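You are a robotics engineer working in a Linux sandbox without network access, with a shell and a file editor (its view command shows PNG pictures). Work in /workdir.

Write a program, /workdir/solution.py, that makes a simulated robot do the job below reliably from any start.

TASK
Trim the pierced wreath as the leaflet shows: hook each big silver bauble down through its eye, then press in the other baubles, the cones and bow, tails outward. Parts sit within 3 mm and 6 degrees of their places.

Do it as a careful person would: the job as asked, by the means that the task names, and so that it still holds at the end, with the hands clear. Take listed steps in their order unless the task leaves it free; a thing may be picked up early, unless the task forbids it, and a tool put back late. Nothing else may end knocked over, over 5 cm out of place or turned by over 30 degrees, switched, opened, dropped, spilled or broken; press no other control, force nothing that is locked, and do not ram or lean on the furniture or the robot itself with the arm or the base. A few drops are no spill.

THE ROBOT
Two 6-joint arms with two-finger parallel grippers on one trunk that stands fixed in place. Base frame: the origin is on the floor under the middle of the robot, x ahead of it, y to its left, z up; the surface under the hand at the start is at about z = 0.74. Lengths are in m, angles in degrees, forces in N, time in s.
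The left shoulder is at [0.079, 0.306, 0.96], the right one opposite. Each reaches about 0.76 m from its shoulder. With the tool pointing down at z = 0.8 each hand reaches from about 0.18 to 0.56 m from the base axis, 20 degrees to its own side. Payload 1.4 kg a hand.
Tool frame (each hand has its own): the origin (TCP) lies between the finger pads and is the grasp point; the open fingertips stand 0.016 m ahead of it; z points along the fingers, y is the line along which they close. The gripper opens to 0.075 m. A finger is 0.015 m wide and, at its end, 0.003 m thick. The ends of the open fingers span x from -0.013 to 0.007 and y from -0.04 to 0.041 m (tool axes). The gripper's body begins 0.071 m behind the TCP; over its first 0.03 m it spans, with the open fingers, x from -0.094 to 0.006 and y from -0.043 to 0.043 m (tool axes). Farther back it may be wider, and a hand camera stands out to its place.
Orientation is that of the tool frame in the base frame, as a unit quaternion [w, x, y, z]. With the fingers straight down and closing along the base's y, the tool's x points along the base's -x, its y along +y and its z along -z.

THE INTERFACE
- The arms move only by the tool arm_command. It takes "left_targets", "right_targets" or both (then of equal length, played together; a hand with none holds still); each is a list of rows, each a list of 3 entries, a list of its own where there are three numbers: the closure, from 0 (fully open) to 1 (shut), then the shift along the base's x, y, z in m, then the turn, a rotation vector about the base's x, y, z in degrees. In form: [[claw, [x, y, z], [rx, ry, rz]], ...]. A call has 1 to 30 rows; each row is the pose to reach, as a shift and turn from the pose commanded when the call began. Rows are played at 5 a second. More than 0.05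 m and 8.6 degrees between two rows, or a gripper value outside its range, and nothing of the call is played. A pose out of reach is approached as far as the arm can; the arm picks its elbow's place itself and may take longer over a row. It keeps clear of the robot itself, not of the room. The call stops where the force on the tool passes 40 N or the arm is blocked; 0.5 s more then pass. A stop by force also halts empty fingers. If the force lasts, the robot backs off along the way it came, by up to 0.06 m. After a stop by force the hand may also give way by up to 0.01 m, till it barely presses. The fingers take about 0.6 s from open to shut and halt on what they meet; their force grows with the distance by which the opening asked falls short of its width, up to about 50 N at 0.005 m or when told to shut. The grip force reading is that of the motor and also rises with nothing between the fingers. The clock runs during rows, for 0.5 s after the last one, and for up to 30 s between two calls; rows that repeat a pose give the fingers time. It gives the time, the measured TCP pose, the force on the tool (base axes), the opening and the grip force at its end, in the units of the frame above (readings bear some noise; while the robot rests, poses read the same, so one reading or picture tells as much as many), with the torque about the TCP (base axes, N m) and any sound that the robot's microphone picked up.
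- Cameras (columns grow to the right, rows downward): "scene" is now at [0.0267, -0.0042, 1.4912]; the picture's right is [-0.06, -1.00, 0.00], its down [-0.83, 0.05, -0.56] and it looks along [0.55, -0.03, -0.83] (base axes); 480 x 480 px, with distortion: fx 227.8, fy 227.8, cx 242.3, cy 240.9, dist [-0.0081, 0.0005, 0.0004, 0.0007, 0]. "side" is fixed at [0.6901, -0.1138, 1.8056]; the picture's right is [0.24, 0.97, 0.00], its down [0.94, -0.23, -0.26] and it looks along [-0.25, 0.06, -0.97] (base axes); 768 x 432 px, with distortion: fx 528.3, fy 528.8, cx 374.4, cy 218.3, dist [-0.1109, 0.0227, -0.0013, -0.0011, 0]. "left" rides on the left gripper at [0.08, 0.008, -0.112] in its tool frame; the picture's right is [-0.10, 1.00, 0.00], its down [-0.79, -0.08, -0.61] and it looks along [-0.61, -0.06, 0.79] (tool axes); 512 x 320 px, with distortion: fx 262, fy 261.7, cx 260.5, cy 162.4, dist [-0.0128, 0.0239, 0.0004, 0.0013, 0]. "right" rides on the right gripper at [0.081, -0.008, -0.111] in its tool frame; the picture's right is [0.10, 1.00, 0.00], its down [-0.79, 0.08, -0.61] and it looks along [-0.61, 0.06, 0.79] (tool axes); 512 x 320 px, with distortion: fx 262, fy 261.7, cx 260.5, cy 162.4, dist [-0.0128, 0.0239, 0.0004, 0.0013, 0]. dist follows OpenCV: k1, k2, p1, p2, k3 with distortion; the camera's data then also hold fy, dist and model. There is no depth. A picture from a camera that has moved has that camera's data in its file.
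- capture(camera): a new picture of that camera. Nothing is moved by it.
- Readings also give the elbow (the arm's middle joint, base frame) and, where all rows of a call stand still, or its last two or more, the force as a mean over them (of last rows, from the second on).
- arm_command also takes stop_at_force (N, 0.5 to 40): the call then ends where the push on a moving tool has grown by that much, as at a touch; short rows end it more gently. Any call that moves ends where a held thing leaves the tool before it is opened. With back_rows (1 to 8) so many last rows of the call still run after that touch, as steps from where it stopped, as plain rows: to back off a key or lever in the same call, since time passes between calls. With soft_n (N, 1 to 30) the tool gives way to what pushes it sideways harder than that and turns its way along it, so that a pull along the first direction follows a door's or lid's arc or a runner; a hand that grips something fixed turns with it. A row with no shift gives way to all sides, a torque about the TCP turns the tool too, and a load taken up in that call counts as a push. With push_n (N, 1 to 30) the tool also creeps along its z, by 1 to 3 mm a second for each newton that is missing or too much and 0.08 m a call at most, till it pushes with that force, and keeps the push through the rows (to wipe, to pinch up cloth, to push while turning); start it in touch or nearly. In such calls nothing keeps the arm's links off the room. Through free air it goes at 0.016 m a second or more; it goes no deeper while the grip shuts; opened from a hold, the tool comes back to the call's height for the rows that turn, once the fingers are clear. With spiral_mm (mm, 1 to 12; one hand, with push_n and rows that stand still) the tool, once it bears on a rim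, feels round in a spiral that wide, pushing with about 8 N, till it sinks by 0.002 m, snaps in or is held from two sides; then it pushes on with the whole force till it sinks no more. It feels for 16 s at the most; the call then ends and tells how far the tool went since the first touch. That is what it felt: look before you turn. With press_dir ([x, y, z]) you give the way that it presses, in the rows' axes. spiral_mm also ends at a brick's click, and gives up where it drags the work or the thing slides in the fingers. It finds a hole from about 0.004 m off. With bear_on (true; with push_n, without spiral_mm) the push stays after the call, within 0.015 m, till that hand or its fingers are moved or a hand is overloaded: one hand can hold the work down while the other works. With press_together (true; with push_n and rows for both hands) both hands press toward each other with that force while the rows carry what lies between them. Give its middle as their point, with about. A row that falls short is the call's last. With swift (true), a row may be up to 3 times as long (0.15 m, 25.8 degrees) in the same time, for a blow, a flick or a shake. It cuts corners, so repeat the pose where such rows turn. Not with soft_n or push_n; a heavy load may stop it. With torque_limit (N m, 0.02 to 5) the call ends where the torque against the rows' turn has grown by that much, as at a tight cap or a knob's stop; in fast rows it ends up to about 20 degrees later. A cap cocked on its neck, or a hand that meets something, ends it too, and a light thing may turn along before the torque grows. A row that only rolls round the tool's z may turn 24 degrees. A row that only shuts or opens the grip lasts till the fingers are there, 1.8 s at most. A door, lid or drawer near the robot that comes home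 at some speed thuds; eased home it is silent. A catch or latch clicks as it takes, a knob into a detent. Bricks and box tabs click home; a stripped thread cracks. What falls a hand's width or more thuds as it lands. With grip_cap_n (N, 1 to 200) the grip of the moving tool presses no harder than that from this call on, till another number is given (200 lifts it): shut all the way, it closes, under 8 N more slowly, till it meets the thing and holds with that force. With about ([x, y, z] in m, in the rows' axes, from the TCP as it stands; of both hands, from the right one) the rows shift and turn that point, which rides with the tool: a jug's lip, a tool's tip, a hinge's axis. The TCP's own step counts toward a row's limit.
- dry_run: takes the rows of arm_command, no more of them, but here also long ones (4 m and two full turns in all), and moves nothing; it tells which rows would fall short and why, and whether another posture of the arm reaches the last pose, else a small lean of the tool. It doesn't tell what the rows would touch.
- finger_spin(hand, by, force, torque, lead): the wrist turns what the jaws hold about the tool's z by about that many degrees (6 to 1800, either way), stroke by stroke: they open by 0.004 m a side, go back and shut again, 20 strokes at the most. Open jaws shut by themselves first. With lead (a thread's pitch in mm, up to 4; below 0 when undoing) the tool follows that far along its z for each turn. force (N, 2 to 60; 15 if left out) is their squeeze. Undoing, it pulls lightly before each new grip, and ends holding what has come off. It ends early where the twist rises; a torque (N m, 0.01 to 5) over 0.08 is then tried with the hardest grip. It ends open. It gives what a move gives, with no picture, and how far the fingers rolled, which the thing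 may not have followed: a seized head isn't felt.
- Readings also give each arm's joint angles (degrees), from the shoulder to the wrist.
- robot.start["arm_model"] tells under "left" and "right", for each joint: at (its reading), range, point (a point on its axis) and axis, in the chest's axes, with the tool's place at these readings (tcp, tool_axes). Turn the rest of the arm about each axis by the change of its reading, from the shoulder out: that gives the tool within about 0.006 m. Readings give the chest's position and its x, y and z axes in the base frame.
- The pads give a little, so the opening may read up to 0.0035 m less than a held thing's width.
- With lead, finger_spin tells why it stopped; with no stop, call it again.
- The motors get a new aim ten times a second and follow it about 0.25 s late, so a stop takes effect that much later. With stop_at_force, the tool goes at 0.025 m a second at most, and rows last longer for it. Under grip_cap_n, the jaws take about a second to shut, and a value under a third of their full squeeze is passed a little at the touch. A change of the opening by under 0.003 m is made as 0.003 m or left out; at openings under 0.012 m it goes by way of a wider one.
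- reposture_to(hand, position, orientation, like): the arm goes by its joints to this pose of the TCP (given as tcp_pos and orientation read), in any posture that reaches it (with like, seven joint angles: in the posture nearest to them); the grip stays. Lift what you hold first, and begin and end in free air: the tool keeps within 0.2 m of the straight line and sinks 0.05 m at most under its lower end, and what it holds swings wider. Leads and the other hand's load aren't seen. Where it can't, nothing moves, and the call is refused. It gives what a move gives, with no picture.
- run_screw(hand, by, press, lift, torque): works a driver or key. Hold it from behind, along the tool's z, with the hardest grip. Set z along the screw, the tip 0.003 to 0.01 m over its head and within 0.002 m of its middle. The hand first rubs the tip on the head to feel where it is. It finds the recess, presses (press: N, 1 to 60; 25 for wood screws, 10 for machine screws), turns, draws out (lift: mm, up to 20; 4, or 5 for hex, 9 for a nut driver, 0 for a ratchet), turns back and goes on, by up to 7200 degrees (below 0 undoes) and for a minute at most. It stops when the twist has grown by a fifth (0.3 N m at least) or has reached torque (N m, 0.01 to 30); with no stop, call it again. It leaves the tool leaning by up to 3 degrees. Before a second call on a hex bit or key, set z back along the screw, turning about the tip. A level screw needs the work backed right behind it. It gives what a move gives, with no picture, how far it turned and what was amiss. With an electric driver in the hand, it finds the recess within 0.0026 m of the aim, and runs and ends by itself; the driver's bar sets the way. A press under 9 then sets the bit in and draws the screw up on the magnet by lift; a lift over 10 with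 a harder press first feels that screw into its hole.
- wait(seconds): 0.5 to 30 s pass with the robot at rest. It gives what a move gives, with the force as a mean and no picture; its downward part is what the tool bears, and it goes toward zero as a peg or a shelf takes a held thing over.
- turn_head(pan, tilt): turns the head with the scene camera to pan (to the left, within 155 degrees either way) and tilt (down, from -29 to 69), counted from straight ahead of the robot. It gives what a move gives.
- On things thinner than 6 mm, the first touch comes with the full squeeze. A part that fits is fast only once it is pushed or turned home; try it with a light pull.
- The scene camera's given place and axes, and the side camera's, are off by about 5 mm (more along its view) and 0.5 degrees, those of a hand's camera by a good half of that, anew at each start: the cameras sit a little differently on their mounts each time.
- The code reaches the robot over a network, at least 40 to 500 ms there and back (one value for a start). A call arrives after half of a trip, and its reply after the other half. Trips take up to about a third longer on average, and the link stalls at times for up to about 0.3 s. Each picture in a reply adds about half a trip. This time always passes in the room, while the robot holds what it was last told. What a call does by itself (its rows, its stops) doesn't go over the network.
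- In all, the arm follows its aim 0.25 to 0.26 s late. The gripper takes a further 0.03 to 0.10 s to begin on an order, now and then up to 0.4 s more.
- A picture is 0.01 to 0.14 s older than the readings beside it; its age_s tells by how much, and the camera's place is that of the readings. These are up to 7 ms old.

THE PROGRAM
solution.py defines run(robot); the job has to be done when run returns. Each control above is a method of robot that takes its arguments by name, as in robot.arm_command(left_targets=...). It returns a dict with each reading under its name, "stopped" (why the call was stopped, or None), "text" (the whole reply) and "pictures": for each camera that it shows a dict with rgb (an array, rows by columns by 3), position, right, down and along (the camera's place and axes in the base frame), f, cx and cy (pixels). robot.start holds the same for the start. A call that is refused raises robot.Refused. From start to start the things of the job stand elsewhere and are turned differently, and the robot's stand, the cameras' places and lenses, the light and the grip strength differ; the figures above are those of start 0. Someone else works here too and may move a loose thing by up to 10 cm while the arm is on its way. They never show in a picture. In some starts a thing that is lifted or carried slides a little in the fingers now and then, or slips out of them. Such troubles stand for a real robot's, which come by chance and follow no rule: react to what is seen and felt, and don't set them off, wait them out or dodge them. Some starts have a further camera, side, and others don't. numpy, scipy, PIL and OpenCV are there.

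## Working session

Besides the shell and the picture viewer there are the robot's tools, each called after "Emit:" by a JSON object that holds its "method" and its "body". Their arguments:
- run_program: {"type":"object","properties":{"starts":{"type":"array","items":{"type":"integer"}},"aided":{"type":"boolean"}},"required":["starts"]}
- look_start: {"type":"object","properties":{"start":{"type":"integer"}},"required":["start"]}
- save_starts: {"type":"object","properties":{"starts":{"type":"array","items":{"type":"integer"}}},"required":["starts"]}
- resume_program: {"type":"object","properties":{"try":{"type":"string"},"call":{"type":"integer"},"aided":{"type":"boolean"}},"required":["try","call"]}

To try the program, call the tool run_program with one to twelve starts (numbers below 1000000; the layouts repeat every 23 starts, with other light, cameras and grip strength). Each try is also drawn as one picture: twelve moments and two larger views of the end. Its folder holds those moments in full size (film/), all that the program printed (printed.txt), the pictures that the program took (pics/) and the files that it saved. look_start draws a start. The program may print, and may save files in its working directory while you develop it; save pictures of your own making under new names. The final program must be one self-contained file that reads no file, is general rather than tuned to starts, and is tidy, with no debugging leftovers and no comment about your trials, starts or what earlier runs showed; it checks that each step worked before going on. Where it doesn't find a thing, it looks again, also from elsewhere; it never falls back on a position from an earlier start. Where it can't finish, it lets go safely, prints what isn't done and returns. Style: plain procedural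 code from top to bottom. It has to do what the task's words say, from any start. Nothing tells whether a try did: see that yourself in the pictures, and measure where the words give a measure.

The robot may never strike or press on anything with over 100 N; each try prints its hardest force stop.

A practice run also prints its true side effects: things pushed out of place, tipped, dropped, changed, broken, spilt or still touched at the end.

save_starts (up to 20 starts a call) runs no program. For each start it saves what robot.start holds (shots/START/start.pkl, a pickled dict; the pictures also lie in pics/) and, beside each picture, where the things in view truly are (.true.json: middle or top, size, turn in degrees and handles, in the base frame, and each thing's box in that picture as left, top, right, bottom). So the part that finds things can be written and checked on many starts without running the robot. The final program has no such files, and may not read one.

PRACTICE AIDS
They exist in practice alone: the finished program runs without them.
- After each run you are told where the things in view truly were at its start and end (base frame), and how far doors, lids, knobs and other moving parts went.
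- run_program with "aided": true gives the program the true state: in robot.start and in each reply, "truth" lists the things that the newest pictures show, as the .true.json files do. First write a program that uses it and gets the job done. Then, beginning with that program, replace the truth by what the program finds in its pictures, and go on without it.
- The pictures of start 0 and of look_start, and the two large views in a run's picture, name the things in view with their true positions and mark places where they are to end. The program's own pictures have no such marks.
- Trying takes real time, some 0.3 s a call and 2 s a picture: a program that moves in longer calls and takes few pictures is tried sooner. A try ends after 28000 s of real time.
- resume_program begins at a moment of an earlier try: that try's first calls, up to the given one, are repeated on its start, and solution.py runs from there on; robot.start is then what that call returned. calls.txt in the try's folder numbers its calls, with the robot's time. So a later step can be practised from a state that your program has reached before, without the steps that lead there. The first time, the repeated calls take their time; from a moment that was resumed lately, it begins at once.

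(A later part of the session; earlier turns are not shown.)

```bash
cd /workdir && cat src/j_job.py src/g_hands.py
```

```text
# ---------------------------------------------------------------- the job

def set_up():
    """Calibrate the arms and find everything on the table."""
    start_arms()
    for attempts_left in range(3, -1, -1):
        try:
            for arm in world.arms.values():
                park(arm)
            find_leaflet(glance_at_wreath())
            calibrate()
            break
        except Trouble as trouble:
            print(trouble)
            if not attempts_left:
                raise
    search_table(world.arms.values())


def stands_in(part, place):
    """Whether a part stands in the hole of a place, at whatever depth."""
    mouth = carry(world.wreath, polar(HOLE_CIRCLE, PLACES[place][1] * DEG)[None])
    if part.kind == "silver":
        return norm(part.pose[:3, 3] - goals(place)[0, :3, 3]) < 4 * MM
    along = carry(inverse(part.pose), mouth)[0] - part.shape.marks[0]
    return part.pose[2, 2] > np.cos(25 * DEG) and norm(along[:2]) < 4 * MM and along[2] > MM


def off_seat(part, place):
    """How far a part is from its place sideways and in height, whichever way it is turned."""
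    local = carry(inverse(world.wreath), part.pose[None, :3, 3])[0] - polar(HOLE_CIRCLE, PLACES[place][1] * DEG)
    return np.abs([norm(local[:2]), local[2]] - np.array(SEATS[part.kind])[::2] * MM)


def is_fast(part, place):
    """Whether a part has been pressed or hooked into a place, so that the wreath would come along with it."""
    fixed = part_at(place + 3) if part.kind == "silver" else part.presses or part.snapped
    return bool(fixed) and off_seat(part, place).max() < 4 * MM


def is_home(part, place):
    off = difference(part.pose, nearest_goal(part, place))
    if part.kind == "silver":
        return norm(off[:3]) < 3 * MM and norm(off[3:]) < (5 if is_fast(part, place) else 3) * DEG
    seated = is_fast(part, place) and (part.snapped or off_seat(part, place)[1] < 2 * MM)
    return seated and (part.kind != "bow" or abs(off[5]) < 3.5 * DEG)


def is_lying(part):
    """Whether a part lies loose on the table or a board, not in a hole."""
    spheres = placed(part.pose, part.shape.spheres)
    return not is_on_wreath(part.pose) and (spheres[:, 2] - spheres[:, 3]).min() > support(part.pose[None, :3, 3])[0][0] - 3 * MM


def free_parts(place):
    """The parts that may go to a place: of its kind and not in another place of that kind."""
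    kind = PLACES[place][0]
    others = [other for other, (host, _) in enumerate(PLACES) if host == kind != "silver" and other != place]
    return [part for part in world.parts if part.kind == kind and part.place is None
            and (part.holder or not any(stands_in(part, other) for other in others))]


def choose_part(place):
    """The part to go on with for a place: the one in hand, else the nearest that has not given trouble."""
    kind, goal = PLACES[place][0], goals(place)[0]
    if missing(kind) and not any(part.holder or part.failures < 5 for part in free_parts(place)):
        world.steps[place] += 3
        search_table(world.arms.values())
    if not free_parts(place):
        raise Trouble(f"no {kind} part is to be found")
    return min(free_parts(place), key=lambda part: (part.holder is None, not stands_in(part, place), part.failures // 5,
                                                    part is not world.current, norm(part.pose[:3, 3] - goal[:3, 3])))


def find_way(part, place):
    """The next leg toward a place and the poses in which the part may end; a hook's heading is given up last."""
    for ends in [goals(place)] * 2 + [goals(place, True)] * (part.kind == "hook"):
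        if leg := plan(part, ends):
            return leg, ends
    return None, None


def go_on_with_held(part, place):
    leg, ends = (None, None) if has_slipped(part) else find_way(part, place)
    if leg is None:
        set_down(part)
    else:
        put(part, leg, place, ends)


def advance(place):
    """Take the next step toward filling a place."""
    part = world.current = choose_part(place)
    if part.holder:
        return go_on_with_held(part, place)
    if not examine(part):
        forget(part)
        find_parts(part.views)
        raise Trouble(f"the {part.kind} part is not where it was")
    off, fast = difference(part.pose, nearest_goal(part, place)), is_fast(part, place)
    print("  off", off * np.repeat([1e3, 1 / DEG], 3), stands_in(part, place), fast)  #D
    dev_mark("seen", part, part.pose)  #D
    if is_home(part, place):
        part.place = place
        return
    pressable = part.kind != "silver" and (fast or stands_in(part, place) and part.presses < 2)
    if pressable and (abs(off[5]) < 3.5 * DEG or part.kind != "bow" and (fast or part.failures > 1)):
        return poke(part, place)
    check_neighbours(part)
    leg, ends = find_way(part, place)
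    if pressable and part.kind == "hook" and (leg is None or len(ends) > 1):
        return poke(part, place)
    if is_lying(part) and part.strokes < 3 and (leg is None or part.failures > 2 + part.strokes):
        part.strokes += 1
        return rake(part)
    turnable = leg and leg.home and stands_in(part, place) and norm(off[3:]) < 40 * DEG and (fast or part.presses < 2)
    if leg is None or fast and not turnable:
        raise Trouble(f"there is no way to bring the {part.kind} part to its place")
    correction = take(part, leg)
    if turnable:
        return turn_home(part, leg, place, correction)
    lift(part, leg)
    put(part, leg, place, ends)


def fill(place, patience):
    """Work on a place till its part is home or so many steps have been spent on it."""
    while not part_at(place) and world.steps[place] < patience and (PLACES[place][0] != "hook" or part_at(place - 3)):
        print("STEP place", place, "n", world.robot.n, "t %.0f" % world.robot.clock)  #D
        world.steps[place] += 1
        try:
            try:
                advance(place)
                world.wreath_sure = False
            except WreathLost as trouble:
                print(trouble)
                find_wreath_again()
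        except Trouble as trouble:
            print(trouble)
            if world.current:
                world.current.failures += 1
        dev_checkpoint()  #D
    free_hands()
    for part in world.parts:
        part.views = []


def free_hands():
    """Set down whatever is held, or let it go where it is if there is no way to a free spot."""
    for part in world.parts:
        for way in (set_down, set_down, set_down, let_go):
            try:
                if part.holder:
                    way(part)
            except Trouble as trouble:
                print(trouble)


def inspect():
    """Look over the wreath; a part that does not show as it should has to be looked at closely."""
    views = []
    for arm in [*world.arms.values()] * 2:
        views.append(look_at_wreath(arm, 0.24, 0.34))
        register(views[-1])
    for part in world.parts:
        if part.place is not None:
            home = nearest_goal(part, part.place, part.kind == "hook")
            fit = fit_part(part, views, home, spring(1.5 * MM, 3 * DEG), (4, 3, 2, 2))
            off = difference(fit.pose, home)
            print("  inspect", part.place, part.kind, off * np.repeat([1e3, 1 / DEG], 3), fit.met, fit.expected)  #D
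            if fit.met.sum() < 0.35 * fit.expected.sum() or norm(off[:3]) > 3 * MM or norm(off[3:]) > 5 * DEG:
                part.place = None


def trim(count, patiences=(12, 20)):
    """Fill the first so many places in their order, and go over those again that are left."""
    for patience in patiences:
        for place in range(count):
            fill(place, patience)


def do_job():
    for count in (3, 6, len(PLACES)):
        trim(count)
    try:
        inspect()
    except WreathLost:
        find_wreath_again()
        inspect()
    trim(len(PLACES), [24])


def run(robot):
    world.robot = robot
    try:
        set_up()
        do_job()
    except Trouble as trouble:
        print(trouble)
    finish()


def finish():
    """Get the hands clear and tell what is left undone."""
    free_hands()
    for arm in world.arms.values():
        try:
            park(arm)
        except Trouble as trouble:
            print(trouble)
    for place, (kind, angle) in enumerate(PLACES):
        if not part_at(place):
            print(f"Not done: the {kind} part at {angle:.0f} degrees on the wreath.")


# ---------------------------------------------------------------- fine moves

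# Joints stick and then slip, the elbow by several millimetres, so near the work it is kept still.
JOINT_SETS = np.array(list(itertools.product((False, True), repeat=6)))[1:]
SLIP = np.array([0.06, 0.15, 0.4, 0.14, 0.17, 0.12])
SHOULDER, ELBOW = np.eye(6)[1], np.eye(6)[2]
PINCH = np.array([0, 0, 0.01])


def way_up(T):
    """Straight up from a pose, or slanting forward where the trunk hangs over it."""
    return unit(UP + np.multiply.outer(between(T[..., 0, 3], 0.23, 0.19), [0.7, 0, 0]))


def way_out(T):
    """The steepest direction in which the open fingers at the tool pose T can leave what lies between them."""
    return unit(way_up(T) - T[..., :3, 1] * (T[..., :3, 1] * way_up(T)).sum(-1, keepdims=True))


def creep(arm, waypoints):
    """Pass through close joint waypoints. Moving joints are led by their friction, which is learnt on the spot;
    the aims of the others are put in the middle of it, so that they do not slip."""
    goal = waypoints[-1]
    moving = np.abs(goal - arm.q) > 0.03 * DEG
    way = (np.sign(goal - arm.q) * moving).astype(int)
    goal, joints = goal + 0.8 * (way - arm.lean) * moving * UNLOADED * BACKLASH, np.arange(6)
    lead = friction_lag(arm, goal, way * [1.1, 1.15, 1, 1, 0.9, 0.9]) + arm.leads[way, joints]
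    aims = [arm.aim]
    for q in [*waypoints[:-1], goal]:
        aims += ramp(arm, aims[-1], np.where(moving, q, arm.q) + lead, 0.4)
    play(arm, aims[1:] + aims[-1:] * 3)
    arm.way = way
    arm.leads[way, joints] += np.clip(0.8 * (goal - arm.q), -0.3 * DEG, 0.5 * DEG) * moving


def miss_at(arm, goal, point):
    """The step from the tool to the pose goal, taken at a point that is given in the tool frame."""
    return difference(goal @ pose(point), tool_of(arm) @ pose(point))


def leverage(arm, q, point):
    """How a point of the tool moves and turns with each joint."""
    return jacobian(arm, q, carry(true_tool(arm, q), point[None])[0])


def steer(arm, goal, point, across=0.6 * MM, along=2 * MM):
    """Bring a point of the tool finely to a pose, moving only the joints that are worth it.
    It may miss by so much across and along the arc on which the shoulder moves it."""
    arc = unit(leverage(arm, arm.q, point)[:3, 1])
    weights = np.eye(6) * 2 / DEG
    weights[:3, :3] = 2 * (np.eye(3) / across + np.outer(arc, arc) * (1 / along - 1 / across))
    for _ in range(10):
        miss = weights @ miss_at(arm, goal, point)
        if norm(miss[:3]) < 2 and norm(miss[3:]) < 3.5:
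            return True
        A = weights @ leverage(arm, arm.q, point) * DEG
        parts = A * JOINT_SETS[:, None, :]
        steps = np.linalg.solve(np.swapaxes(parts, 1, 2) @ parts + 2 * np.eye(6), (miss @ parts)[..., None])[..., 0]
        costs = ((steps @ A.T - miss) ** 2).sum(1) + 2 * (steps ** 2).sum(1) + JOINT_SETS @ (SLIP ** 2 * (A ** 2).sum(0))
        creep(arm, [arm.q + steps[costs.argmin()] * DEG])
    return False


def elbow_still(arm, q, goal, point):
    """Joint angles near q, with the same elbow, that put a point of the tool where the pose goal has it."""
    weights = np.repeat([1 / (0.3 * MM), 1 / DEG], 3)
    for _ in range(4):
        miss = difference(goal @ pose(point), true_tool(arm, q, arm.lean) @ pose(point)) * weights
        q = q + np.linalg.lstsq(leverage(arm, q, point) * weights[:, None] * (1 - ELBOW), miss, rcond=None)[0]
    return q, norm(miss)


def glide(arm, goal, point=PINCH, step=0.005):
    """Move a point of the tool on a straight line to a pose nearby, with the elbow still if that will do."""
    start = tool_of(arm) @ pose(point)
    change = difference(goal @ pose(point), start)
    count = int(max(norm(change[:3]) / step, norm(change[3:]) * 0.1 / step)) + 1
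    poses = nudged(start, np.linspace(0, 1, count + 1)[:, None] * change) @ pose(-point)
    if elbow_still(arm, arm.q, goal, point)[1] < 1.6:
        line = np.array([elbow_still(arm, arm.q, T, point)[0] for T in poses])
    else:
        line = joints_for(arm, poses, arm.lean)
    if joint_room(line).min() < -DEG:
        raise Trouble(f"the {arm.name} arm cannot go straight on")
    creep(arm, line[1:] - line[0] + arm.q)


def short_of(arm, goal, point, shift):
    """The pose, off the pose goal by a shift, from which the tool gets there with the elbow still."""
    q, turned = elbow_still(arm, joints_for(arm, goal, arm.lean), shifted(goal, shift), point)
    return true_tool(arm, q, arm.lean) if turned < 4 and joint_room(q) > 0 else shifted(goal, shift)


def on_arc(arm, goal, point, rise):
    """The pose, higher than the pose goal by rise, from which the shoulder alone lowers the tool there."""
    q = joints_for(arm, goal, arm.lean)
    return true_tool(arm, q + SHOULDER * rise / leverage(arm, q, point)[2, 1], arm.lean)


def sink(arm, goal, point):
    """Lower the tool by the shoulder alone, gently, to the height of the pose goal; gives how far it stays above."""
    for _ in range(3):
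        above = -miss_at(arm, goal, point)[2]
        if above > 0.4 * MM:
            creep(arm, [arm.q - SHOULDER * above / leverage(arm, arm.q, point)[2, 1]])
    return -miss_at(arm, goal, point)[2]


def bear(arm, force, point):
    """Press with a force at a point of the tool, by aiming as far beyond as the soft joints need."""
    give = leverage(arm, arm.q, point)[:3].T @ force / STIFFNESS
    arm.way, arm.leads = np.zeros(6), np.minimum(np.abs(arm.leads), 0.3 * DEG) * np.sign(arm.leads)
    aim = np.clip(arm.q + give + friction_lag(arm, arm.q, np.clip(give / DEG, -1, 1)), *LIMITS)
    aims = ramp(arm, arm.aim, aim, 0.3)
    play(arm, aims + aims[-1:] * 3)


def relax(arm):
    """Take all force off the tool."""
    bear(arm, np.zeros(3), np.zeros(3))
```

```bash
cd /workdir && cat src/a_base.py
```

```text
"""Trim the pierced wreath as the leaflet shows.

The arms are first calibrated against the wreath's own hole pattern. Every part is then found
by fitting its shape to the edges in the hand cameras' pictures, carried to its place (set down
and taken anew on the way where one grip cannot do it), pressed home and checked.
Lengths are in metres, angles in radians and poses are 4x4 matrices in the base frame.
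"""
import itertools
from collections import Counter
from functools import cache, partial
from types import SimpleNamespace as Record

import cv2
import numpy as np
from scipy.spatial import ConvexHull
from scipy.spatial.transform import Rotation

MM, DEG = 0.001, np.pi / 180
UP = np.array([0.0, 0.0, 1.0])
TABLE = 0.74
random = np.random.default_rng(0)
world = Record(robot=None, arms={}, wreath=None, boxes={}, parts=[], heard="", current=None,
               floor=TABLE + 0.08, wreath_sure=False, steps=Counter())


class Trouble(Exception):
    """A step did not work out and has to be planned anew."""


class WreathLost(Trouble):
    """The wreath has to be found anew."""


# ---------------------------------------------------------------- poses

def pose(position=(0, 0, 0), rotation=np.eye(3)):
    position, rotation = np.asarray(position, float), np.asarray(rotation, float)
    T = np.zeros(np.broadcast_shapes(position.shape[:-1], rotation.shape[:-2]) + (4, 4))
    T[..., :3, :3], T[..., :3, 3], T[..., 3, 3] = rotation, position, 1
    return T


def turn(axis, angle):
    """A turn about the x, y or z axis (0, 1, 2)."""
    i, j = (axis + 1) % 3, (axis + 2) % 3
    T = np.zeros(np.shape(angle) + (4, 4)) + np.eye(4)
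    T[..., i, i] = T[..., j, j] = np.cos(angle)
    T[..., j, i], T[..., i, j] = np.sin(angle), -np.sin(angle)
    return T


def rotation(vector):
    vector = np.array(vector, float)
    return Rotation.from_rotvec(vector.reshape(-1, 3)).as_matrix().reshape(vector.shape + (3,))


def inverse(T):
    R = np.swapaxes(T[..., :3, :3], -1, -2)
    return pose(-(R @ T[..., :3, 3:])[..., 0], R)


def nudged(T, step):
    """T shifted by step[:3] and turned about its own origin by step[3:], in the outer axes."""
    step = np.asarray(step, float)
    return pose(T[..., :3, 3] + step[..., :3], rotation(step[..., 3:]) @ T[..., :3, :3])


def difference(A, B):
    """The step that nudges B to A."""
    R = A[..., :3, :3] @ np.swapaxes(B[..., :3, :3], -1, -2)
    spin = Rotation.from_matrix(R.reshape(-1, 3, 3)).as_rotvec().reshape(R.shape[:-1])
    return np.concatenate([A[..., :3, 3] - B[..., :3, 3], spin], -1)


def shifted(T, shift):
    return pose(shift) @ T


def carry(T, points):
    return points @ np.swapaxes(T[..., :3, :3], -1, -2) + T[..., None, :3, 3]


def norm(v):
    return np.sqrt((v * v).sum(-1))


def unit(v):
    return v / (norm(v)[..., None] + 1e-12)


def heading(v):
    return np.arctan2(v[..., 1], v[..., 0])


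def any_angles(count):
    return random.uniform(-np.pi, np.pi, count)


def downward(count, slant):
    """Random orientations whose z axes point down within an angle."""
    lean = np.arccos(random.uniform(np.cos(slant), 1, count))
    return turn(2, any_angles(count)) @ turn(1, np.pi - lean) @ turn(2, any_angles(count))


def polar(radius, angle, z=0.0):
    return np.stack(np.broadcast_arrays(radius * np.cos(angle), radius * np.sin(angle), z), -1)


# ---------------------------------------------------------------- the arms' geometry

LINKS = pose([[0, 0, 0], [0.02, 0, 0], [0, 0, 0.264], [0.245, 0, 0.06], [0, 0, -0.074], [0, 0, 0]])
AXES = (2, 1, 1, 1, 0, 2)
ZEROS = np.array([0, 0, -90, -90, 0, 0]) * DEG
FLANGE = turn(1, np.pi) @ pose([0.044, 0, 0.1663])
LIMITS = np.array([[-130, -80, 29, -87, -87, -117], [130, 115, 172, 87, 87, 117]]) * DEG
MASSES = np.array([0, 1.47, 0.98, 0.47, 0.4, 0.75])
MASS_CENTRES = np.array([[0, 0, 0], [0, 0, 0.13], [0.125, 0, 0.05], [0, 0, -0.055], [0, 0, 0], [-0.02, 0, -0.07]])
STIFFNESS = np.array([80, 80, 80, 10, 10, 10.0])
MOUNTS = {"left": pose([0.0801, 0.0077, -0.111], rotation(np.array([-28.5, -31.47, 91.7]) * DEG)),
          "right": pose([0.0801, -0.0077, -0.1114], rotation(np.array([-30.6, -27.75, 81.1]) * DEG))}
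OPENING = 0.075
BACKLASH, UNLOADED = 0.14 * DEG, np.array([1, 0, 0, 0, 1, 1], bool)

# What the readings miss: joint zeros, sag under load, backlash, the arm's foot, the camera's mount.
ERROR_MEAN = np.r_[np.zeros(6), np.full(3, 0.3 * DEG), -0.2 * DEG, np.full(5, -0.07 * DEG), np.zeros(4), -0.7 * DEG,
                   np.zeros(7)]
ERROR_SPREAD = np.r_[np.array([1, 1, 1, 3, 3, 3]) * DEG, np.full(3, 0.2 * DEG), np.full(6, 0.07 * DEG),
                     np.array([6, 5, 4]) * MM, np.array([0.4, 0.5, 0.01]) * DEG, np.full(3, 2 * MM),
                     np.full(3, 0.3 * DEG)]


def chain(arm, q):
    """The frames of the six links."""
    T, frames = pose(arm.shoulder), []
    for j in range(6):
        T = T @ LINKS[j] @ turn(AXES[j], q[..., j] + ZEROS[j])
        frames.append(T)
    return np.stack(frames, -3)


def forward(arm, q):
    return chain(arm, q)[..., 5, :, :] @ FLANGE


def backward(arm, T):
    """The joint angles of a tool pose, NaN where it is out of reach."""
    T = T @ inverse(FLANGE)
    wrist = T[..., :3, 3] - arm.shoulder
    swing = heading(wrist)
    M = turn(2, -swing) @ T
    pitch = np.arctan2(M[..., 0, 2], M[..., 2, 2])
    out = norm(wrist[..., :2]) - 0.02 + 0.074 * np.sin(pitch)
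    up = wrist[..., 2] + 0.074 * np.cos(pitch)
    upper, fore = 0.264, np.hypot(0.245, 0.06)
    cosine = (out ** 2 + up ** 2 - upper ** 2 - fore ** 2) / (2 * upper * fore)
    bend = np.arccos(np.where(np.abs(cosine) < 1, cosine, np.nan))
    shoulder = np.arctan2(out, up) - np.arctan2(fore * np.sin(bend), upper + fore * cosine)
    elbow = bend + np.arctan2(0.06, 0.245)
    return np.stack([swing, shoulder, elbow, pitch + np.pi - shoulder - elbow,
                     np.arcsin(np.clip(-M[..., 1, 2], -1, 1)), np.arctan2(M[..., 1, 0], M[..., 1, 1])], -1)


def joint_axes(frames):
    return np.stack([frames[..., j, :3, AXES[j]] for j in range(6)], -2)


def jacobian(arm, q, point):
    frames = chain(arm, q)
    axes = joint_axes(frames)
    columns = np.concatenate([np.cross(axes, point[..., None, :] - frames[..., :3, 3]), axes], -1)
    return np.swapaxes(columns, -1, -2)


def weight_torque(arm, q):
    frames = chain(arm, q)
    centres = carry(frames, MASS_CENTRES[:, None])[..., 0, :]
    moment = np.cumsum((MASSES[:, None] * centres)[..., ::-1, :], -2)[..., ::-1, :]
    moment = moment - np.cumsum(MASSES[::-1])[::-1, None] * frames[..., :3, 3]
    return (np.cross(moment, -9.81 * UP) * joint_axes(frames)).sum(-1)


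def joint_error(arm, q, lean, errors):
    sag = np.zeros(np.broadcast_shapes(q.shape, errors.shape[:-1] + (6,)))
    sag[..., 1:4] = errors[..., 6:9] * weight_torque(arm, q)[..., 1:4] / [6, 5, 1]
    return errors[..., :6] + sag + errors[..., 9:15] * lean


def foot_error(arm, errors):
    step = errors[..., 15:21] + errors[..., 3:4] * [0.22, 0, 0, 0, 0, 0]
    return nudged(pose(arm.shoulder), step) @ pose(-arm.shoulder)


def true_tool(arm, q, lean=0.0, errors=None):
    """Where the tool truly is at the joint readings q; lean is the side on which the backlash lies."""
    errors = arm.errors if errors is None else errors
    return foot_error(arm, errors) @ forward(arm, q + joint_error(arm, q, lean, errors))


def mount(arm, errors=None):
    return nudged(MOUNTS[arm.name], (arm.errors if errors is None else errors)[..., 21:])


def joints_for(arm, T, lean=0.0):
    """The joint readings at which the tool truly is at T."""
    q = backward(arm, inverse(foot_error(arm, arm.errors)) @ T)
    return q - joint_error(arm, q, lean, arm.errors)


def joint_room(q):
    """The least distance to a joint's limit; negative where q cannot be reached."""
    return np.nan_to_num(np.minimum(q - LIMITS[0], LIMITS[1] - q).min(-1), nan=-1.0)


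# ---------------------------------------------------------------- keeping clear of things

FINGER_Z = np.array([-60, -51, -48, -42, -31, -20, -10, -2, 4, 9, 13, 16]) * MM
FINGER_FRONT = np.array([-96, -96, -80, -65, -50, -40, -30, -22.5, -17, -12.5, -9.5, -7]) * MM
FINGER_THICKNESS = np.array([23, 23, 21, 19, 14.5, 10.5, 7, 5.3, 4.3, 3.6, 3, 2.6]) * MM
FINGER_BACK = 7.5 * MM
FINGER_POINTS = np.array([[x, y, z, max(0, -z) / 15]
                          for z, front, thickness in zip(FINGER_Z, FINGER_FRONT, FINGER_THICKNESS)
                          for x in np.linspace(front, FINGER_BACK, 4 if z > 0 else 6) for y in (0, thickness)])
BODY_POINTS = np.array([[x, y, -70, 15] for x in np.linspace(-87, -3, 6) for y in np.linspace(-33, 33, 5)]
                       + [[-44, 0, z, 36] for z in (-110, -140, -170)] + [[x, 0, -125, 12] for x in (5, 25, 45, 65)]
                       + [[86, y, -120, 20] for y in (-8, 8)]) * MM
LINK_POINTS = [(2, [0, 0, 0], 0.055), (2, [0.07, 0, 0.055], 0.05), (2, [0.16, 0, 0.06], 0.045),
               (3, [0, 0, 0], 0.05), (3, [0.035, 0, -0.074], 0.04), (3, [0.065, 0, -0.074], 0.04)]
TRUNK = (pose([0.05, 0, 0.835]), np.array([0.127, 0.44, 0.03]))
MAST = (pose([-0.03, 0, 1.2]), np.array([0.09, 0.09, 0.4]))
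WREATH_TOP = 0.7692


def hand_spheres(gap):
    """The gripper at an opening as spheres (x, y, z, radius) in the tool frame."""
    shut = np.vstack([FINGER_POINTS, FINGER_POINTS * [1, -1, 1, 1], BODY_POINTS])
    sides = np.repeat([0.5, -0.5, 0], [len(FINGER_POINTS), len(FINGER_POINTS), len(BODY_POINTS)])
    return shut + np.multiply.outer(gap, sides[:, None] * [0, 1, 0, 0])


def placed(T, spheres):
    centres = carry(T, spheres[..., :3])
    return np.concatenate([centres, np.broadcast_to(spheres[..., 3:], centres.shape[:-1] + (1,))], -1)


def arm_spheres(arm, q, gap, load=None):
    frames, tool = chain(arm, q), true_tool(arm, q)
    links = [placed(frames[..., j, :, :], np.array([[*centre, radius]])) for j, centre, radius in LINK_POINTS]
    held = [] if load is None else [placed(tool, load)]
    return np.concatenate(links + [placed(tool, hand_spheres(gap))] + held, -2)


def part_spheres(but=None):
    """The spheres of each part that is not in a hand."""
    return [placed(part.pose, part.shape.spheres) for part in world.parts if part is not but and not part.holder]


def distance_to_spheres(points, spheres):
    distances = [np.zeros(0)]
    for first in range(0, len(points), 4000):
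        some = points[first:first + 4000]
        squares = (some ** 2).sum(1)[:, None] + (spheres[:, :3] ** 2).sum(1) - 2 * some @ spheres[:, :3].T
        distances.append((np.sqrt(np.abs(squares)) - spheres[:, 3]).min(1))
    return np.concatenate(distances)


def distance_to_box(points, box):
    outside = np.abs((points - box[0][:3, 3]) @ box[0][:3, :3]) - box[1]
    return norm(np.maximum(outside, 0)) + np.minimum(outside.max(-1), 0)


def distance_to_wreath(points):
    radius = norm(points[..., :2] - world.wreath[:2, 3])
    side, above = np.abs(radius - 0.1135) - 0.04, points[..., 2] - WREATH_TOP + 0.014
    return np.hypot(np.maximum(side, 0), np.maximum(above, 0)) - 0.014


def distance_to_room(points, parts, far=0.03):
    """How far points are from the fixed things, the wreath and the spheres of the given parts, up to far."""
    distance, columns = np.full(len(points), far), np.ascontiguousarray(points.T)
    things = [(T[:3, 3], np.abs(T[:3, :3]) @ half, partial(distance_to_box, box=(T, half)))
              for T, half in (TRUNK, MAST, *world.boxes.values())]
    things += [(spheres[0, :3], (np.abs(spheres[:, :3] - spheres[0, :3]) + spheres[:, 3:]).max(0),
                partial(distance_to_spheres, spheres=spheres)) for spheres in parts]
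    if world.wreath is not None:
        things.append((world.wreath[:3, 3], np.array([0.17, 0.17, 0.001]) + UP * 0.015, distance_to_wreath))
    for centre, half, measure in things:
        near = np.flatnonzero(np.abs(columns[1] - centre[1]) < half[1] + far)
        for axis in (2, 0):
            near = near[np.abs(columns[axis, near] - centre[axis]) < half[axis] + far]
        if len(near):
            distance[near] = np.minimum(distance[near], measure(points[near]))
    return distance


def distance_to_arm(points, arm):
    body = arm_spheres(arm, arm.q, arm.gap, load_spheres(arm))
    return distance_to_spheres(points, body[(body[:, 3] > 0.005) | (np.arange(len(body)) % 5 == 0)] + [0, 0, 0, 0.025])


def margins(spheres, arm):
    """How far each set of an arm's spheres keeps from the floor set for it, and from the room and the other arm."""
    points = spheres[..., :3].reshape(-1, 3)
    around = np.minimum(distance_to_room(points, part_spheres(), 0.1), distance_to_arm(points, other_arm(arm)))
    return (np.reshape([points[:, 2] - world.floor, around], (2,) + spheres.shape[:-1]) - spheres[..., 3]).min(-1)


def load_spheres(arm):
    held = [placed(part.in_hand, part.shape.spheres) for part in world.parts if part.holder is arm]
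    return held[0] if held else None


def room_at(arm, q):
    return margins(arm_spheres(arm, q, arm.gap, load_spheres(arm)), arm)


# ---------------------------------------------------------------- moving

def take_readings(reply):
    """Joint angles from the joint and tool readings together, which is finer than either."""
    for arm in world.arms.values():
        side = np.sign(arm.shoulder[1])
        read = np.array(reply[arm.name + "_joint angles"]) * DEG
        q = np.array([-side * read[0], read[1], read[3], read[4], side * (read[5] - np.pi / 2), side * read[6]])
        w, x, y, z = reply[arm.name + "_orientation"]
        tool = pose(reply[arm.name + "_tcp_pos"], Rotation.from_quat([x, y, z, w]).as_matrix())
        weights = np.repeat([1 / (0.1 * MM), 1 / (0.05 * DEG)], 3)
        A = np.vstack([jacobian(arm, q, tool[:3, 3]) * weights[:, None], np.eye(6) / (0.04 * DEG)])
        misfit = np.r_[difference(tool, forward(arm, q)) * weights, np.zeros(6)]
        q = q + np.linalg.lstsq(A, misfit, rcond=None)[0]
        if arm.q is None:
            arm.q = arm.aim = q
        pushed = (arm.aim - q - arm.lag_bias) / (friction_lag(arm, q, 1) - arm.lag_bias)
        arm.q, arm.lean = q, np.clip(np.where(UNLOADED, arm.lean + (q - arm.q) / BACKLASH, pushed), -1, 1)
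        arm.gap, arm.grip_force = reply[arm.name + "_finger_gap"], reply[arm.name + "_grasp_force"]
        arm.force = np.array(reply[arm.name + "_wrist_force"])
    world.heard += " " + str(reply.get("heard", ""))


def friction_lag(arm, q, way):
    """How far the aim has to lead each joint for it to slide in the given way (+1 or -1)."""
    load = np.abs(weight_torque(arm, q))
    band = ([0.2, 0.55, 0.35, 0.45, 0.6, 0.6] + load * [0, 0.1, 0.1, 0.25, 0.2, 0]) * DEG
    return arm.lag_bias + way * band * arm.lag_scale


def tool_of(arm):
    return true_tool(arm, arm.q, arm.lean)


def play(arm, aims, **options):
    """Send joint aims as rows; the arm's aim is taken up anew where the call is cut short."""
    aims = np.clip(aims, np.minimum(LIMITS[0] - 2 * DEG, arm.aim), np.maximum(LIMITS[1] + 2 * DEG, arm.aim))
    for first in range(0, len(aims), 30):
        steps = difference(forward(arm, aims[first:first + 30]), forward(arm, arm.aim))
        rows = [[arm.claw, step[:3].tolist(), (step[3:] / DEG).tolist()] for step in steps]
        try:
            reply = world.robot.arm_command(**{arm.name + "_targets": rows}, **options)
        except world.robot.Refused as refusal:
            raise Trouble(f"the {arm.name} arm refused a move: {refusal}") from refusal
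        before = arm.aim, arm.q, tool_of(arm)  #D
        arm.aim = aims[first:first + 30][-1]
        take_readings(reply)
        if getattr(world, "verbose", 0): print("      n", world.robot.n, "daim", (arm.aim - before[0]) / DEG, "dq", (arm.q - before[1]) / DEG, "lag", (arm.aim - arm.q) / DEG, "d", (tool_of(arm) - before[2])[:3, 3] * 1e3)  #D
        short = [key for key in reply if "out of reach" in key]
        if reply["stopped"] or short:
            arm.aim = arm.q.copy()
            raise Trouble(f"the {arm.name} arm stopped: {reply['stopped'] or reply[short[0]]}")


def ramp(arm, start, end, pace=1.0):
    """Evenly spaced joint angles from start to end, each within a row's reach of the one before."""
    steps = np.diff(forward(arm, np.linspace(start, end, 9)), axis=0)
    length = max(norm(steps[:, :3, 3]).max() / 0.04, norm(steps[:, :3, :3].reshape(-1, 9)).max() / (10 * DEG))
    return list(np.linspace(start, end, int(8 * length / pace) + 2)[1:])


def follow(arm, waypoints):
    """Pass through joint waypoints, leading each joint by its friction."""
    aims, q = [arm.aim], arm.q
    for goal in waypoints:
        way = np.sign(goal - q) * (np.abs(goal - q) > 0.1 * DEG)
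        aims += ramp(arm, aims[-1], goal + friction_lag(arm, goal, way))
        arm.way, slid, q = way, np.abs(goal - q) > 2 * DEG, goal
    play(arm, aims[1:] + aims[-1:] * 2)
    for _ in range(2):
        if (np.abs(arm.aim - arm.q - arm.lag_bias) > friction_lag(arm, arm.q, 1.3) - arm.lag_bias + 0.3 * DEG).any():
            play(arm, aims[-1:] * 2)
    arm.lean, arm.leads = np.where(slid & UNLOADED, arm.way, arm.lean), np.zeros((3, 6))
    miss = np.clip(arm.aim - arm.q - friction_lag(arm, arm.q, arm.way), -0.5 * DEG, 0.5 * DEG) * slid
    arm.lag_bias = arm.lag_bias + 0.1 * miss * ~UNLOADED
    arm.lag_scale = np.clip(arm.lag_scale + 0.1 * miss * arm.way / DEG, 0.5, 1.8)


def joint_distance(a, b):
    return norm((b - a) * [1.5, 1.5, 1, 0.6, 0.6, 0.4])


def detours(arm, goal):
    """Joint angles over and behind the two ends of a move, through which it may lead."""
    nodes = []
    for q in (arm.q, goal, (arm.q + goal) / 2):
        tool = true_tool(arm, q)
        nodes += [joints_for(arm, shifted(tool, rise * way)) for rise in (0.05, 0.11) for way in (UP, -tool[:3, 2])]
        nodes += [q - [0, lift * DEG, 0, 0, 0, 0] for lift in (12, 30)]
        nodes.append(np.r_[q[0], arm.park[1:4], 0, q[5]])
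    return [tuple(q) for q in nodes if joint_room(q) > 0]


def explore(start, goal, is_free):
    """Grow trees of random free moves from both ends till they meet; gives the path, or None."""
    trees = [{start: [start]}, {goal: [goal]}]
    for attempt in range(700):
        own, other = trees if attempt % 2 else trees[::-1]
        target = random.uniform(*LIMITS)
        near = min(own, key=partial(joint_distance, target))
        new = tuple(near + (target - near) * min(1, random.uniform(0.1, 0.7) / joint_distance(target, near)))
        if is_free(near, new):
            own[new] = own[near] + [new]
            if is_free(new, across := min(other, key=partial(joint_distance, np.array(new)))):
                path = own[new] + other[across][::-1]
                return path[::-1] if path[0] == goal else path
    return None


def route(arm, goal):
    """Waypoints on which the arm and what it holds keep clear of everything."""
    if joint_room(goal) < 0:
        raise Trouble(f"the {arm.name} arm does not reach")
    start, end = tuple(arm.q), tuple(goal)
    at_ends = np.minimum(room_at(arm, np.array([start, end])), 0.015)[..., None]
    slopes = 0.03 + 2 * np.maximum(-at_ends, 0)

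    @cache
    def is_free(a, b):
        path = np.linspace(a, b, int(joint_distance(np.array(a), b) / (1.5 * DEG)) + 3)
        wanted = (at_ends + slopes * np.array([joint_distance(arm.q, path), joint_distance(goal, path)])).min(1)
        wanted = np.minimum(wanted, 0.025) - 0.002
        return all((room_at(arm, path[some]) > wanted[:, some]).all() for some in (slice(3, None, 8), slice(None)))

    if is_free(start, end):
        return [goal]
    paths = [(start, *via, end) for count in (1, 2) for via in itertools.permutations(detours(arm, goal), count)]
    paths.sort(key=lambda path: (joint_distance(np.array(path[1:]), path[:-1]) + 0.05).sum())
    path = next((path for path in paths if all(map(is_free, path, path[1:]))), None) or explore(start, end, is_free)
    if not path:
        raise Trouble(f"no free way for the {arm.name} arm")
    waypoints = [start]
    while waypoints[-1] != end:
        waypoints.append(next(node for node in path[::-1] if is_free(waypoints[-1], node)))
    return np.array(waypoints[1:])


def travel(arm, goal):
    follow(arm, route(arm, goal))


def set_fingers(arm, gap, **options):
    arm.claw = float(np.clip(1 - gap / OPENING, 0, 1))
    play(arm, [arm.aim] * 4, **options)


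def other_arm(arm):
    return world.arms["left" if arm.name == "right" else "right"]


def is_parked(arm):
    return np.abs(arm.q - arm.park).max() < 5 * DEG


def park(arm):
    if not is_parked(arm):
        travel(arm, arm.park)


def make_way(arm, goal):
    """Park the other arm if it is near the way of this one."""
    spheres = arm_spheres(arm, np.linspace(arm.q, goal, 8), arm.gap).reshape(-1, 4)
    if (distance_to_arm(spheres[:, :3], other_arm(arm)) - spheres[:, 3]).min() < 0.02:
        park(other_arm(arm))


def start_arms():
    for name, side in (("left", 1), ("right", -1)):
        world.arms[name] = Record(name=name, shoulder=np.array([0.06, 0.3 * side, 0.96]), errors=ERROR_MEAN.copy(),
                                  park=np.array([55 * side, -12, 100, 75, 0, 0]) * DEG, claw=0.0, q=None,
                                  way=np.zeros(6), lean=np.zeros(6), leads=np.zeros((3, 6)),
                                  lag_bias=np.zeros(6), lag_scale=np.ones(6), gains=np.ones(3, np.float32))
    take_readings(world.robot.start)
    for arm in world.arms.values():
        make_view(world.robot.start["pictures"][arm.name], arm)
```

```bash
cd /workdir && cat src/d_shapes.py lg.py t42.py
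```

```text
# ---------------------------------------------------------------- the parts' shapes, in mm and upright as they end

def globe(count):
    k = np.arange(count) + 0.5
    z = 1 - 2 * k / count
    return polar(np.sqrt(1 - z * z), k * np.pi * (3 - np.sqrt(5)), z)


def lathe(profile, count=24):
    return np.vstack([polar(radius, np.arange(count) * 2 * np.pi / count, z) for radius, z in profile])


def rounded_box(half, radius):
    return np.sign(globe(150)) * (np.array(half) - radius) + globe(150) * radius


def beads(start, end, count, radius):
    return np.c_[np.linspace(start, end, count), np.full(count, radius)]


def in_metres(kind, materials, importance, probes, solids, wires=(), **lengths):
    """A shape: convex solids and thin wires with their materials, probes of its colours and spheres that fill it."""
    return Record(kind=kind, materials=materials, importance=np.array(importance),
                  probes=[(name, np.array(points) * MM, weight) for name, points, weight in probes],
                  solids=[solid * MM for solid in solids], wires=[wire * MM for wire in wires],
                  **{name: np.array(length) * MM for name, length in lengths.items()})


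def small_bauble(kind, radius):
    return in_metres(kind, [kind] * 2, [0.2, 1], [(kind, np.linspace([0, 0, -25], [0, 0, -31], 4), 1)],
                     [globe(800) * radius, lathe([(5.1, -19), (5.1, -30.8)])], radius=radius, core=23.5,
                     marks=[[0, 0, -31]], root=[0, 0, -24], spheres=[[0, 0, 0, 21], [0, 0, -22, 5], [0, 0, -26.5, 5.4]])


def big_bauble():
    eye, arc = turn(1, 114 * DEG), np.linspace(0.5, 2 * np.pi - 0.5, 24)
    ring = carry(eye, np.c_[0 * arc, 5.44 * np.sin(arc), 40.8 - 5.44 * np.cos(arc)])
    cap = carry(eye, np.linspace([0, 0, 32], [0, 0, 36], 3))
    return in_metres("silver", ["silver", "silver", "wire"], [0.1, 0.5, 1], [("wire", np.vstack([ring[::2], cap]), 1)],
                     [globe(800) * 28.45, carry(eye, lathe([(4.7, 28), (4.7, 34.9)]))], [ring], radius=28.45, core=31,
                     marks=ring[[12]], root=cap[0], spheres=np.vstack([[0, 0, 0, 28.5], [28, 0, -12.5, 5],
                                                          np.c_[ring[::3], np.full(8, 0.8)]]))


def hook():
    legs = [np.linspace([-9, 0, -3], [-9, 0, -37], 18), np.linspace([9, 0, -3], [9, 0, -15.5], 9)]
    corners = np.array([[x, 0, z] for x in (-1, 1) for z in (-1, 1)])
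    return in_metres("hook", ["bead", "wire", "wire"], [0.5, 1, 1],
                     [("bead", corners * 4.7, 0.7), ("wire", legs[0][3::2], 1), ("wire", legs[1][3::2], 0.4)],
                     [rounded_box([6.15, 3.95, 6.15], 1.7)], legs, radius=0, core=8, marks=[legs[0][-1], legs[1][-1]],
                     root=legs[0][5],
                     spheres=np.vstack([np.c_[corners * 2.4, np.full(4, 4)], beads(*legs[0][[0, -1]], 10, 0.7),
                                        beads(*legs[1][[0, -1]], 4, 0.7)]))


def stem(top, end):
    return lathe([(2.1, top), (2.1, end + 1.3), (1.1, end)], 12)


def cone():
    body = lathe([(8.9, -15), (12.3, -10), (13.5, -4), (13.3, 3), (11.6, 10), (8.3, 17), (5, 22), (1.5, 25)])
    return in_metres("cone", ["cone", "stem"], [0.3, 1],
                     [("cone", lathe([(7, -12), (10, 0), (7, 12), (1, 21)], 5), 1),
                      ("stem", np.linspace([0, 0, -18], [0, 0, -34], 6), 1)],
                     [body, stem(-15, -34.8)], radius=0, core=13, marks=[[0, 0, -35]], root=[0, 0, -20],
                     spheres=np.vstack([[[0, 0, -3, 13], [0, 0, 4, 12.5], [0, 0, 13, 9.5], [0, 0, 20, 5]],
                                        beads([0, 0, -18], [0, 0, -32.7], 5, 2.1)]))


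def bow():
    """The tails point along x; the knot with its stem lies 8 mm behind the middle."""
    def mirrored(points):
        return np.vstack([points, np.array(points) * [1, -1, 1, 1][:len(points[0])]])

    loop = np.array([[-7, 8.6, 6.6], [-19.2, 14.4, 6.6], [4.7, 25.7, 11.1], [-24.3, 25.9, 11.1], [6.5, 35.1, 9.1],
                     [-28.9, 35.3, 9.1], [7, 36.2, 0.2], [-29.3, 37.6, 0.2], [5.2, 31.8, -6.8], [-26.3, 31.7, -6.8],
                     [0.6, 5.5, -2.3], [-16.2, 5.8, -2.3]])
    inner = np.array([[-3.9, 0.2, -5], [44, 14, -5.8], [32.8, 22, -5.8], [-1.2, 7.5, -5]])
    outer = np.array([[1.6, 14.8, -5], [36, 34.2, -5.8], [32.8, 22, -5.8], [-1.2, 7.5, -5]])
    ribbon = mirrored([[-8, 0, 0], [-11, 20, 4], [-2, 33, 5], [-21, 30, 5], [10, 8, -5], [24, 14, -5], [40, 15, -5],
                       [35, 27, -5]])
    gaps = mirrored([[38, 0, -5], [54, 18, -5], [28, 42, -5], [-10, 48, 0], [-40, 28, 0], [-32, 0, 0]])
    spheres = mirrored([[-11, 0, 0, 7], [-5, 0, 0, 7], [-9, 13, -1, 5.5], [-6, 21, 1, 7], [-14, 21, 1, 7],
                        [-2, 30, 2, 8.5], [-20, 30, 2, 8.5], [8, 11, -6.5, 1.5], [16, 17, -6.5, 2], [24, 11, -6.5, 2],
                        [26, 23, -6.5, 2], [42, 15, -6.5, 2], [35, 32, -6.5, 2]])
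    return in_metres("bow", ["bow", "stem"] + ["bow"] * 6, [1] * 8,
                     [("bow", ribbon, 2), ("bow", gaps, -1), ("stem", np.linspace([-8, 0, -13], [-8, 0, -27], 4), 0.3)],
                     [rounded_box([9.9, 7, 7], 3) - [8, 0, 0], stem(-6, -31.7) - [8, 0, 0]]
                     + [piece * [1, side, 1] for side in (1, -1) for piece in (loop, inner, outer)], radius=0, core=32,
                     marks=[[-8, 0, -31], [44, 0, 0]], root=[-8, 0, -16],
                     spheres=np.vstack([spheres, beads([-8, 0, -12], [-8, 0, -29.6], 5, 2.1)]))


SHAPES = {shape.kind: shape for shape in (big_bauble(), hook(), small_bauble("red", 20.3), small_bauble("gold", 20.9),
                                          cone(), bow())}
import sys,re
d=sys.argv[1]; lo=int(sys.argv[2]) if len(sys.argv)>2 else 0; hi=int(sys.argv[3]) if len(sys.argv)>3 else 1e9; mode=sys.argv[4] if len(sys.argv)>4 else ''
n=0; out=[]; pend={}
def flush():
    for k,(a,b,n0) in pend.items(): out.append(f'   ~{k} {a}>{b} n{n0}')
    pend.clear()
for l in open(f'/workdir/runs/{d}/log.txt'):
    m=re.search(r'STEP place \d+ n (\d+)',l)
    if m: n=int(m.group(1))
    if not lo<=n<=hi: continue
    if 'c' not in mode and l.startswith('  candidate'): continue
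    if 'r' not in mode and l.startswith('  register'): continue
    m=re.search(r"MOVED \['(\w+)', '(\w+)'\] (\[.*?\]) (\S+) (\S+) -> (\[.*?\]) (\S+) (\S+) n (\d+)",l)
    if m:
        f=lambda c,y,t:'%d,%d,%d/%d/%s'%(*[round(x*1e3) for x in eval(c)],float(y),t)
        k=m.group(2) if m.group(2)!='bauble' else m.group(1); a,b=f(*m.group(3,4,5)),f(*m.group(6,7,8))
        if 's' in mode and k!='wreath': continue
        hit=[q for q,v in pend.items() if v[1]==a and q.rstrip('+')==k]
        if hit and 'm' not in mode: pend[hit[0]]=(pend[hit[0]][0],b,m.group(9))
        else:
            if 'm' in mode: flush()
            while k in pend: k+='+'
            pend[k]=(a,b,m.group(9))
        continue
    if 's' in mode and l.startswith(' ') and not re.search('plan|wreath again|stroke|inspect| eye',l): continue
    flush()
    l=re.sub(r' +',' ',l.rstrip()).replace('[ ','[').replace(' ]',']').replace("'",'')
    l=re.sub(r'\(TRUE, (\[.*?\]), (\S+), (\d+)\)',lambda m:'T%d,%d,%d/%d/%s'%(*[round(x*1e3) for x in eval(m.group(1))],float(m.group(2)),m.group(3)),l)
    l=re.sub(r'(-?\d+\.\d\d)(?=[ \]])',lambda m:'%.1f'%float(m.group(1)) if abs(float(m.group(0)))>=1 or 'examine' not in l else m.group(0),l)
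    l=re.sub(r' t=\d+','',l); l=re.sub(r'rounds \d+ edges \d+ legs ','',l); l=re.sub(r'\.0?(?=[ \]])','',l); l=re.sub(r' tool \[.*?\]','',l)
    if 'f' not in mode: l=re.sub(r' F \[.*?\]','',l)
    l=l.replace(', ',',').replace(' []','').replace('STEP place','S')[:200]
    if 's' in mode and l.startswith(' plan'): l=re.sub(r',[\d.]+\)',')',l)
    if out and out[-1].rstrip('*')==l: out[-1]+='*'
    else: out.append(l)
flush(); print('\n'.join(out))
from t18 import *
import resource
for s in map(int,sys.argv[1].split(',')):
    layout(s,0)
    for a in world.arms.values(): a.q=a.park
    for place in range(15):
        kind=PLACES[place][0]; g=goals(place)[0]
        P=[p for p in world.parts if p.kind==kind and p.place is None]
        if not P: continue
        p=min(P,key=lambda p:norm(p.pose[:3,3]-g[:3,3]))
        if kind in sys.argv[2]:
            for k in range(4):
                t=time.time(); say(s,place,kind,np.round(p.pose[:2,3],2),end='')
                if leg:=plan(p,goals(place)):
                    if leg.taker:
                        p.holder,p.in_hand=leg.arm,inverse(leg.squared)
                        try: q=plan_meeting(p,leg.taker)
                        except Trouble as e: say('    NO MEETING')
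                        p.holder=None
                    if time.time()-t>6: say('     slow %.1f'%(time.time()-t))
                    break
                try: L=plan_stroke(p); p.pose=shifted(p.pose,L.shift)
                except Trouble as t: say(s,place,'FAILED',t); break
        p.place=place; p.pose=g
say(resource.getrusage(0).ru_maxrss//1024,'MB')
```

Emit:
{"method": "resume_program", "body": {"try": "037_start0", "call": 312, "aided": true}}

```text
start 0: the program ran to its end; ended at 3321 s after 1305 calls; force stops 0; side effects: none; picture: runs/038_start0/film.png
truly, at the start (base frame, m): pierced wreath middle [0.517, -0.013, 0.756], turned -90.0 degrees; big eyed bauble middle [0.408, 0.32, 0.786], turned -151.0 degrees; big eyed bauble middle [0.483, 0.318, 0.786], turned -151.0 degrees; big eyed bauble middle [0.558, 0.316, 0.786], turned -151.0 degrees; beaded wreath hook middle [0.449, 0.187, 0.744], turned 105.0 degrees; capless red bauble middle [0.376, -0.241, 0.782], turned -93.0 degrees; capless gold bauble middle [0.372, -0.312, 0.782], turned -93.0 degrees; beaded wreath hook middle [0.655, 0.193, 0.744], turned -2.0 degrees; capless red bauble middle [0.438, -0.244, 0.782], turned -93.0 degrees; capless gold bauble middle [0.477, -0.416, 0.758], turned -30.0 degrees; beaded wreath hook middle [0.314, 0.227, 0.744], turned 78.0 degrees; capless red bauble middle [0.5, -0.247, 0.782], turned -93.0 degrees; capless gold bauble middle [0.587, -0.402, 0.758], turned 52.0 degrees; stemmed pine cone middle [0.375, -0.427, 0.753], turned -61.0 degrees; stemmed pine cone middle [0.663, -0.216, 0.753], turned -175.0 degrees; velvet bow middle [0.603, -0.289, 0.77], turned -93.0 degrees
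truly, at the end (base frame, m): pierced wreath middle [0.516, -0.012, 0.756], turned -91.0 degrees; big eyed bauble middle [0.466, 0.078, 0.789], turned 32.0 degrees; big eyed bauble middle [0.468, -0.115, 0.788], turned 65.0 degrees; big eyed bauble middle [0.626, -0.02, 0.788], turned -175.0 degrees; beaded wreath hook middle [0.499, -0.131, 0.779], turned 157.0 degrees; capless red bauble middle [0.376, -0.241, 0.782], turned -93.0 degrees; capless gold bauble middle [0.372, -0.312, 0.782], turned -93.0 degrees; beaded wreath hook middle [0.385, 0.164, 0.755], turned 164.0 degrees; capless red bauble middle [0.438, -0.244, 0.782], turned -93.0 degrees; capless gold bauble middle [0.477, -0.416, 0.758], turned -30.0 degrees; beaded wreath hook middle [0.374, -0.16, 0.744], turned -178.0 degrees; capless red bauble middle [0.5, -0.247, 0.782], turned -93.0 degrees; capless gold bauble middle [0.587, -0.402, 0.758], turned 52.0 degrees; stemmed pine cone middle [0.375, -0.427, 0.753], turned -61.0 degrees; stemmed pine cone middle [0.663, -0.216, 0.753], turned -175.0 degrees; velvet bow middle [0.603, -0.289, 0.77], turned -93.0 degrees
resumed /workdir/runs/037_start0/ck_312.pkl 0.0
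TIME UP
t 3321 unfilled [3, 4, 5, 6, 7, 8, 9, 10, 11, 12, 13, 14] steps [2, 2, 2, 20, 20, 17, 0, 0, 0, 0, 0, 0, 0, 0, 0]
bad [(0, 'silver', [3.0, 1.0, 0.0], 117, 85), (1, 'silver', [-8.0, 11.0, 1.0], 109, 14), (2, 'silver', [-1.0, 0.0, 0.0], 116, 94), (3, 'hook', [14.0, -2.0, 10.0], 2, 128), (4, 'hook', [78.0, 113.0, -14.0], 115, 135), (5, 'hook', [-160.0, -117.0, 10.0], 2, 128), (6, 'red', [13.0, -199.0, -2.0], 0, -2), (7, 'red', [80.0, 152.0, -2.0], 0, -2), (8, 'red', [-181.0, 235.0, -2.0], 0, -2), (9, 'gold', [154.0, -201.0, -2.0], 0, -2), (10, 'gold', [-437.0, 70.0, -2.0], 0, -2), (11, 'gold', [-395.0, -175.0, -2.0], 0, -2), (12, 'cone', [139.0, 14.0, -27.0], 90, -84), (13, 'cone', [-193.0, -238.0, -27.0], 90, -84), (14, 'bow', [-219.0, 275.0, 1.0], 0, 88)]
```

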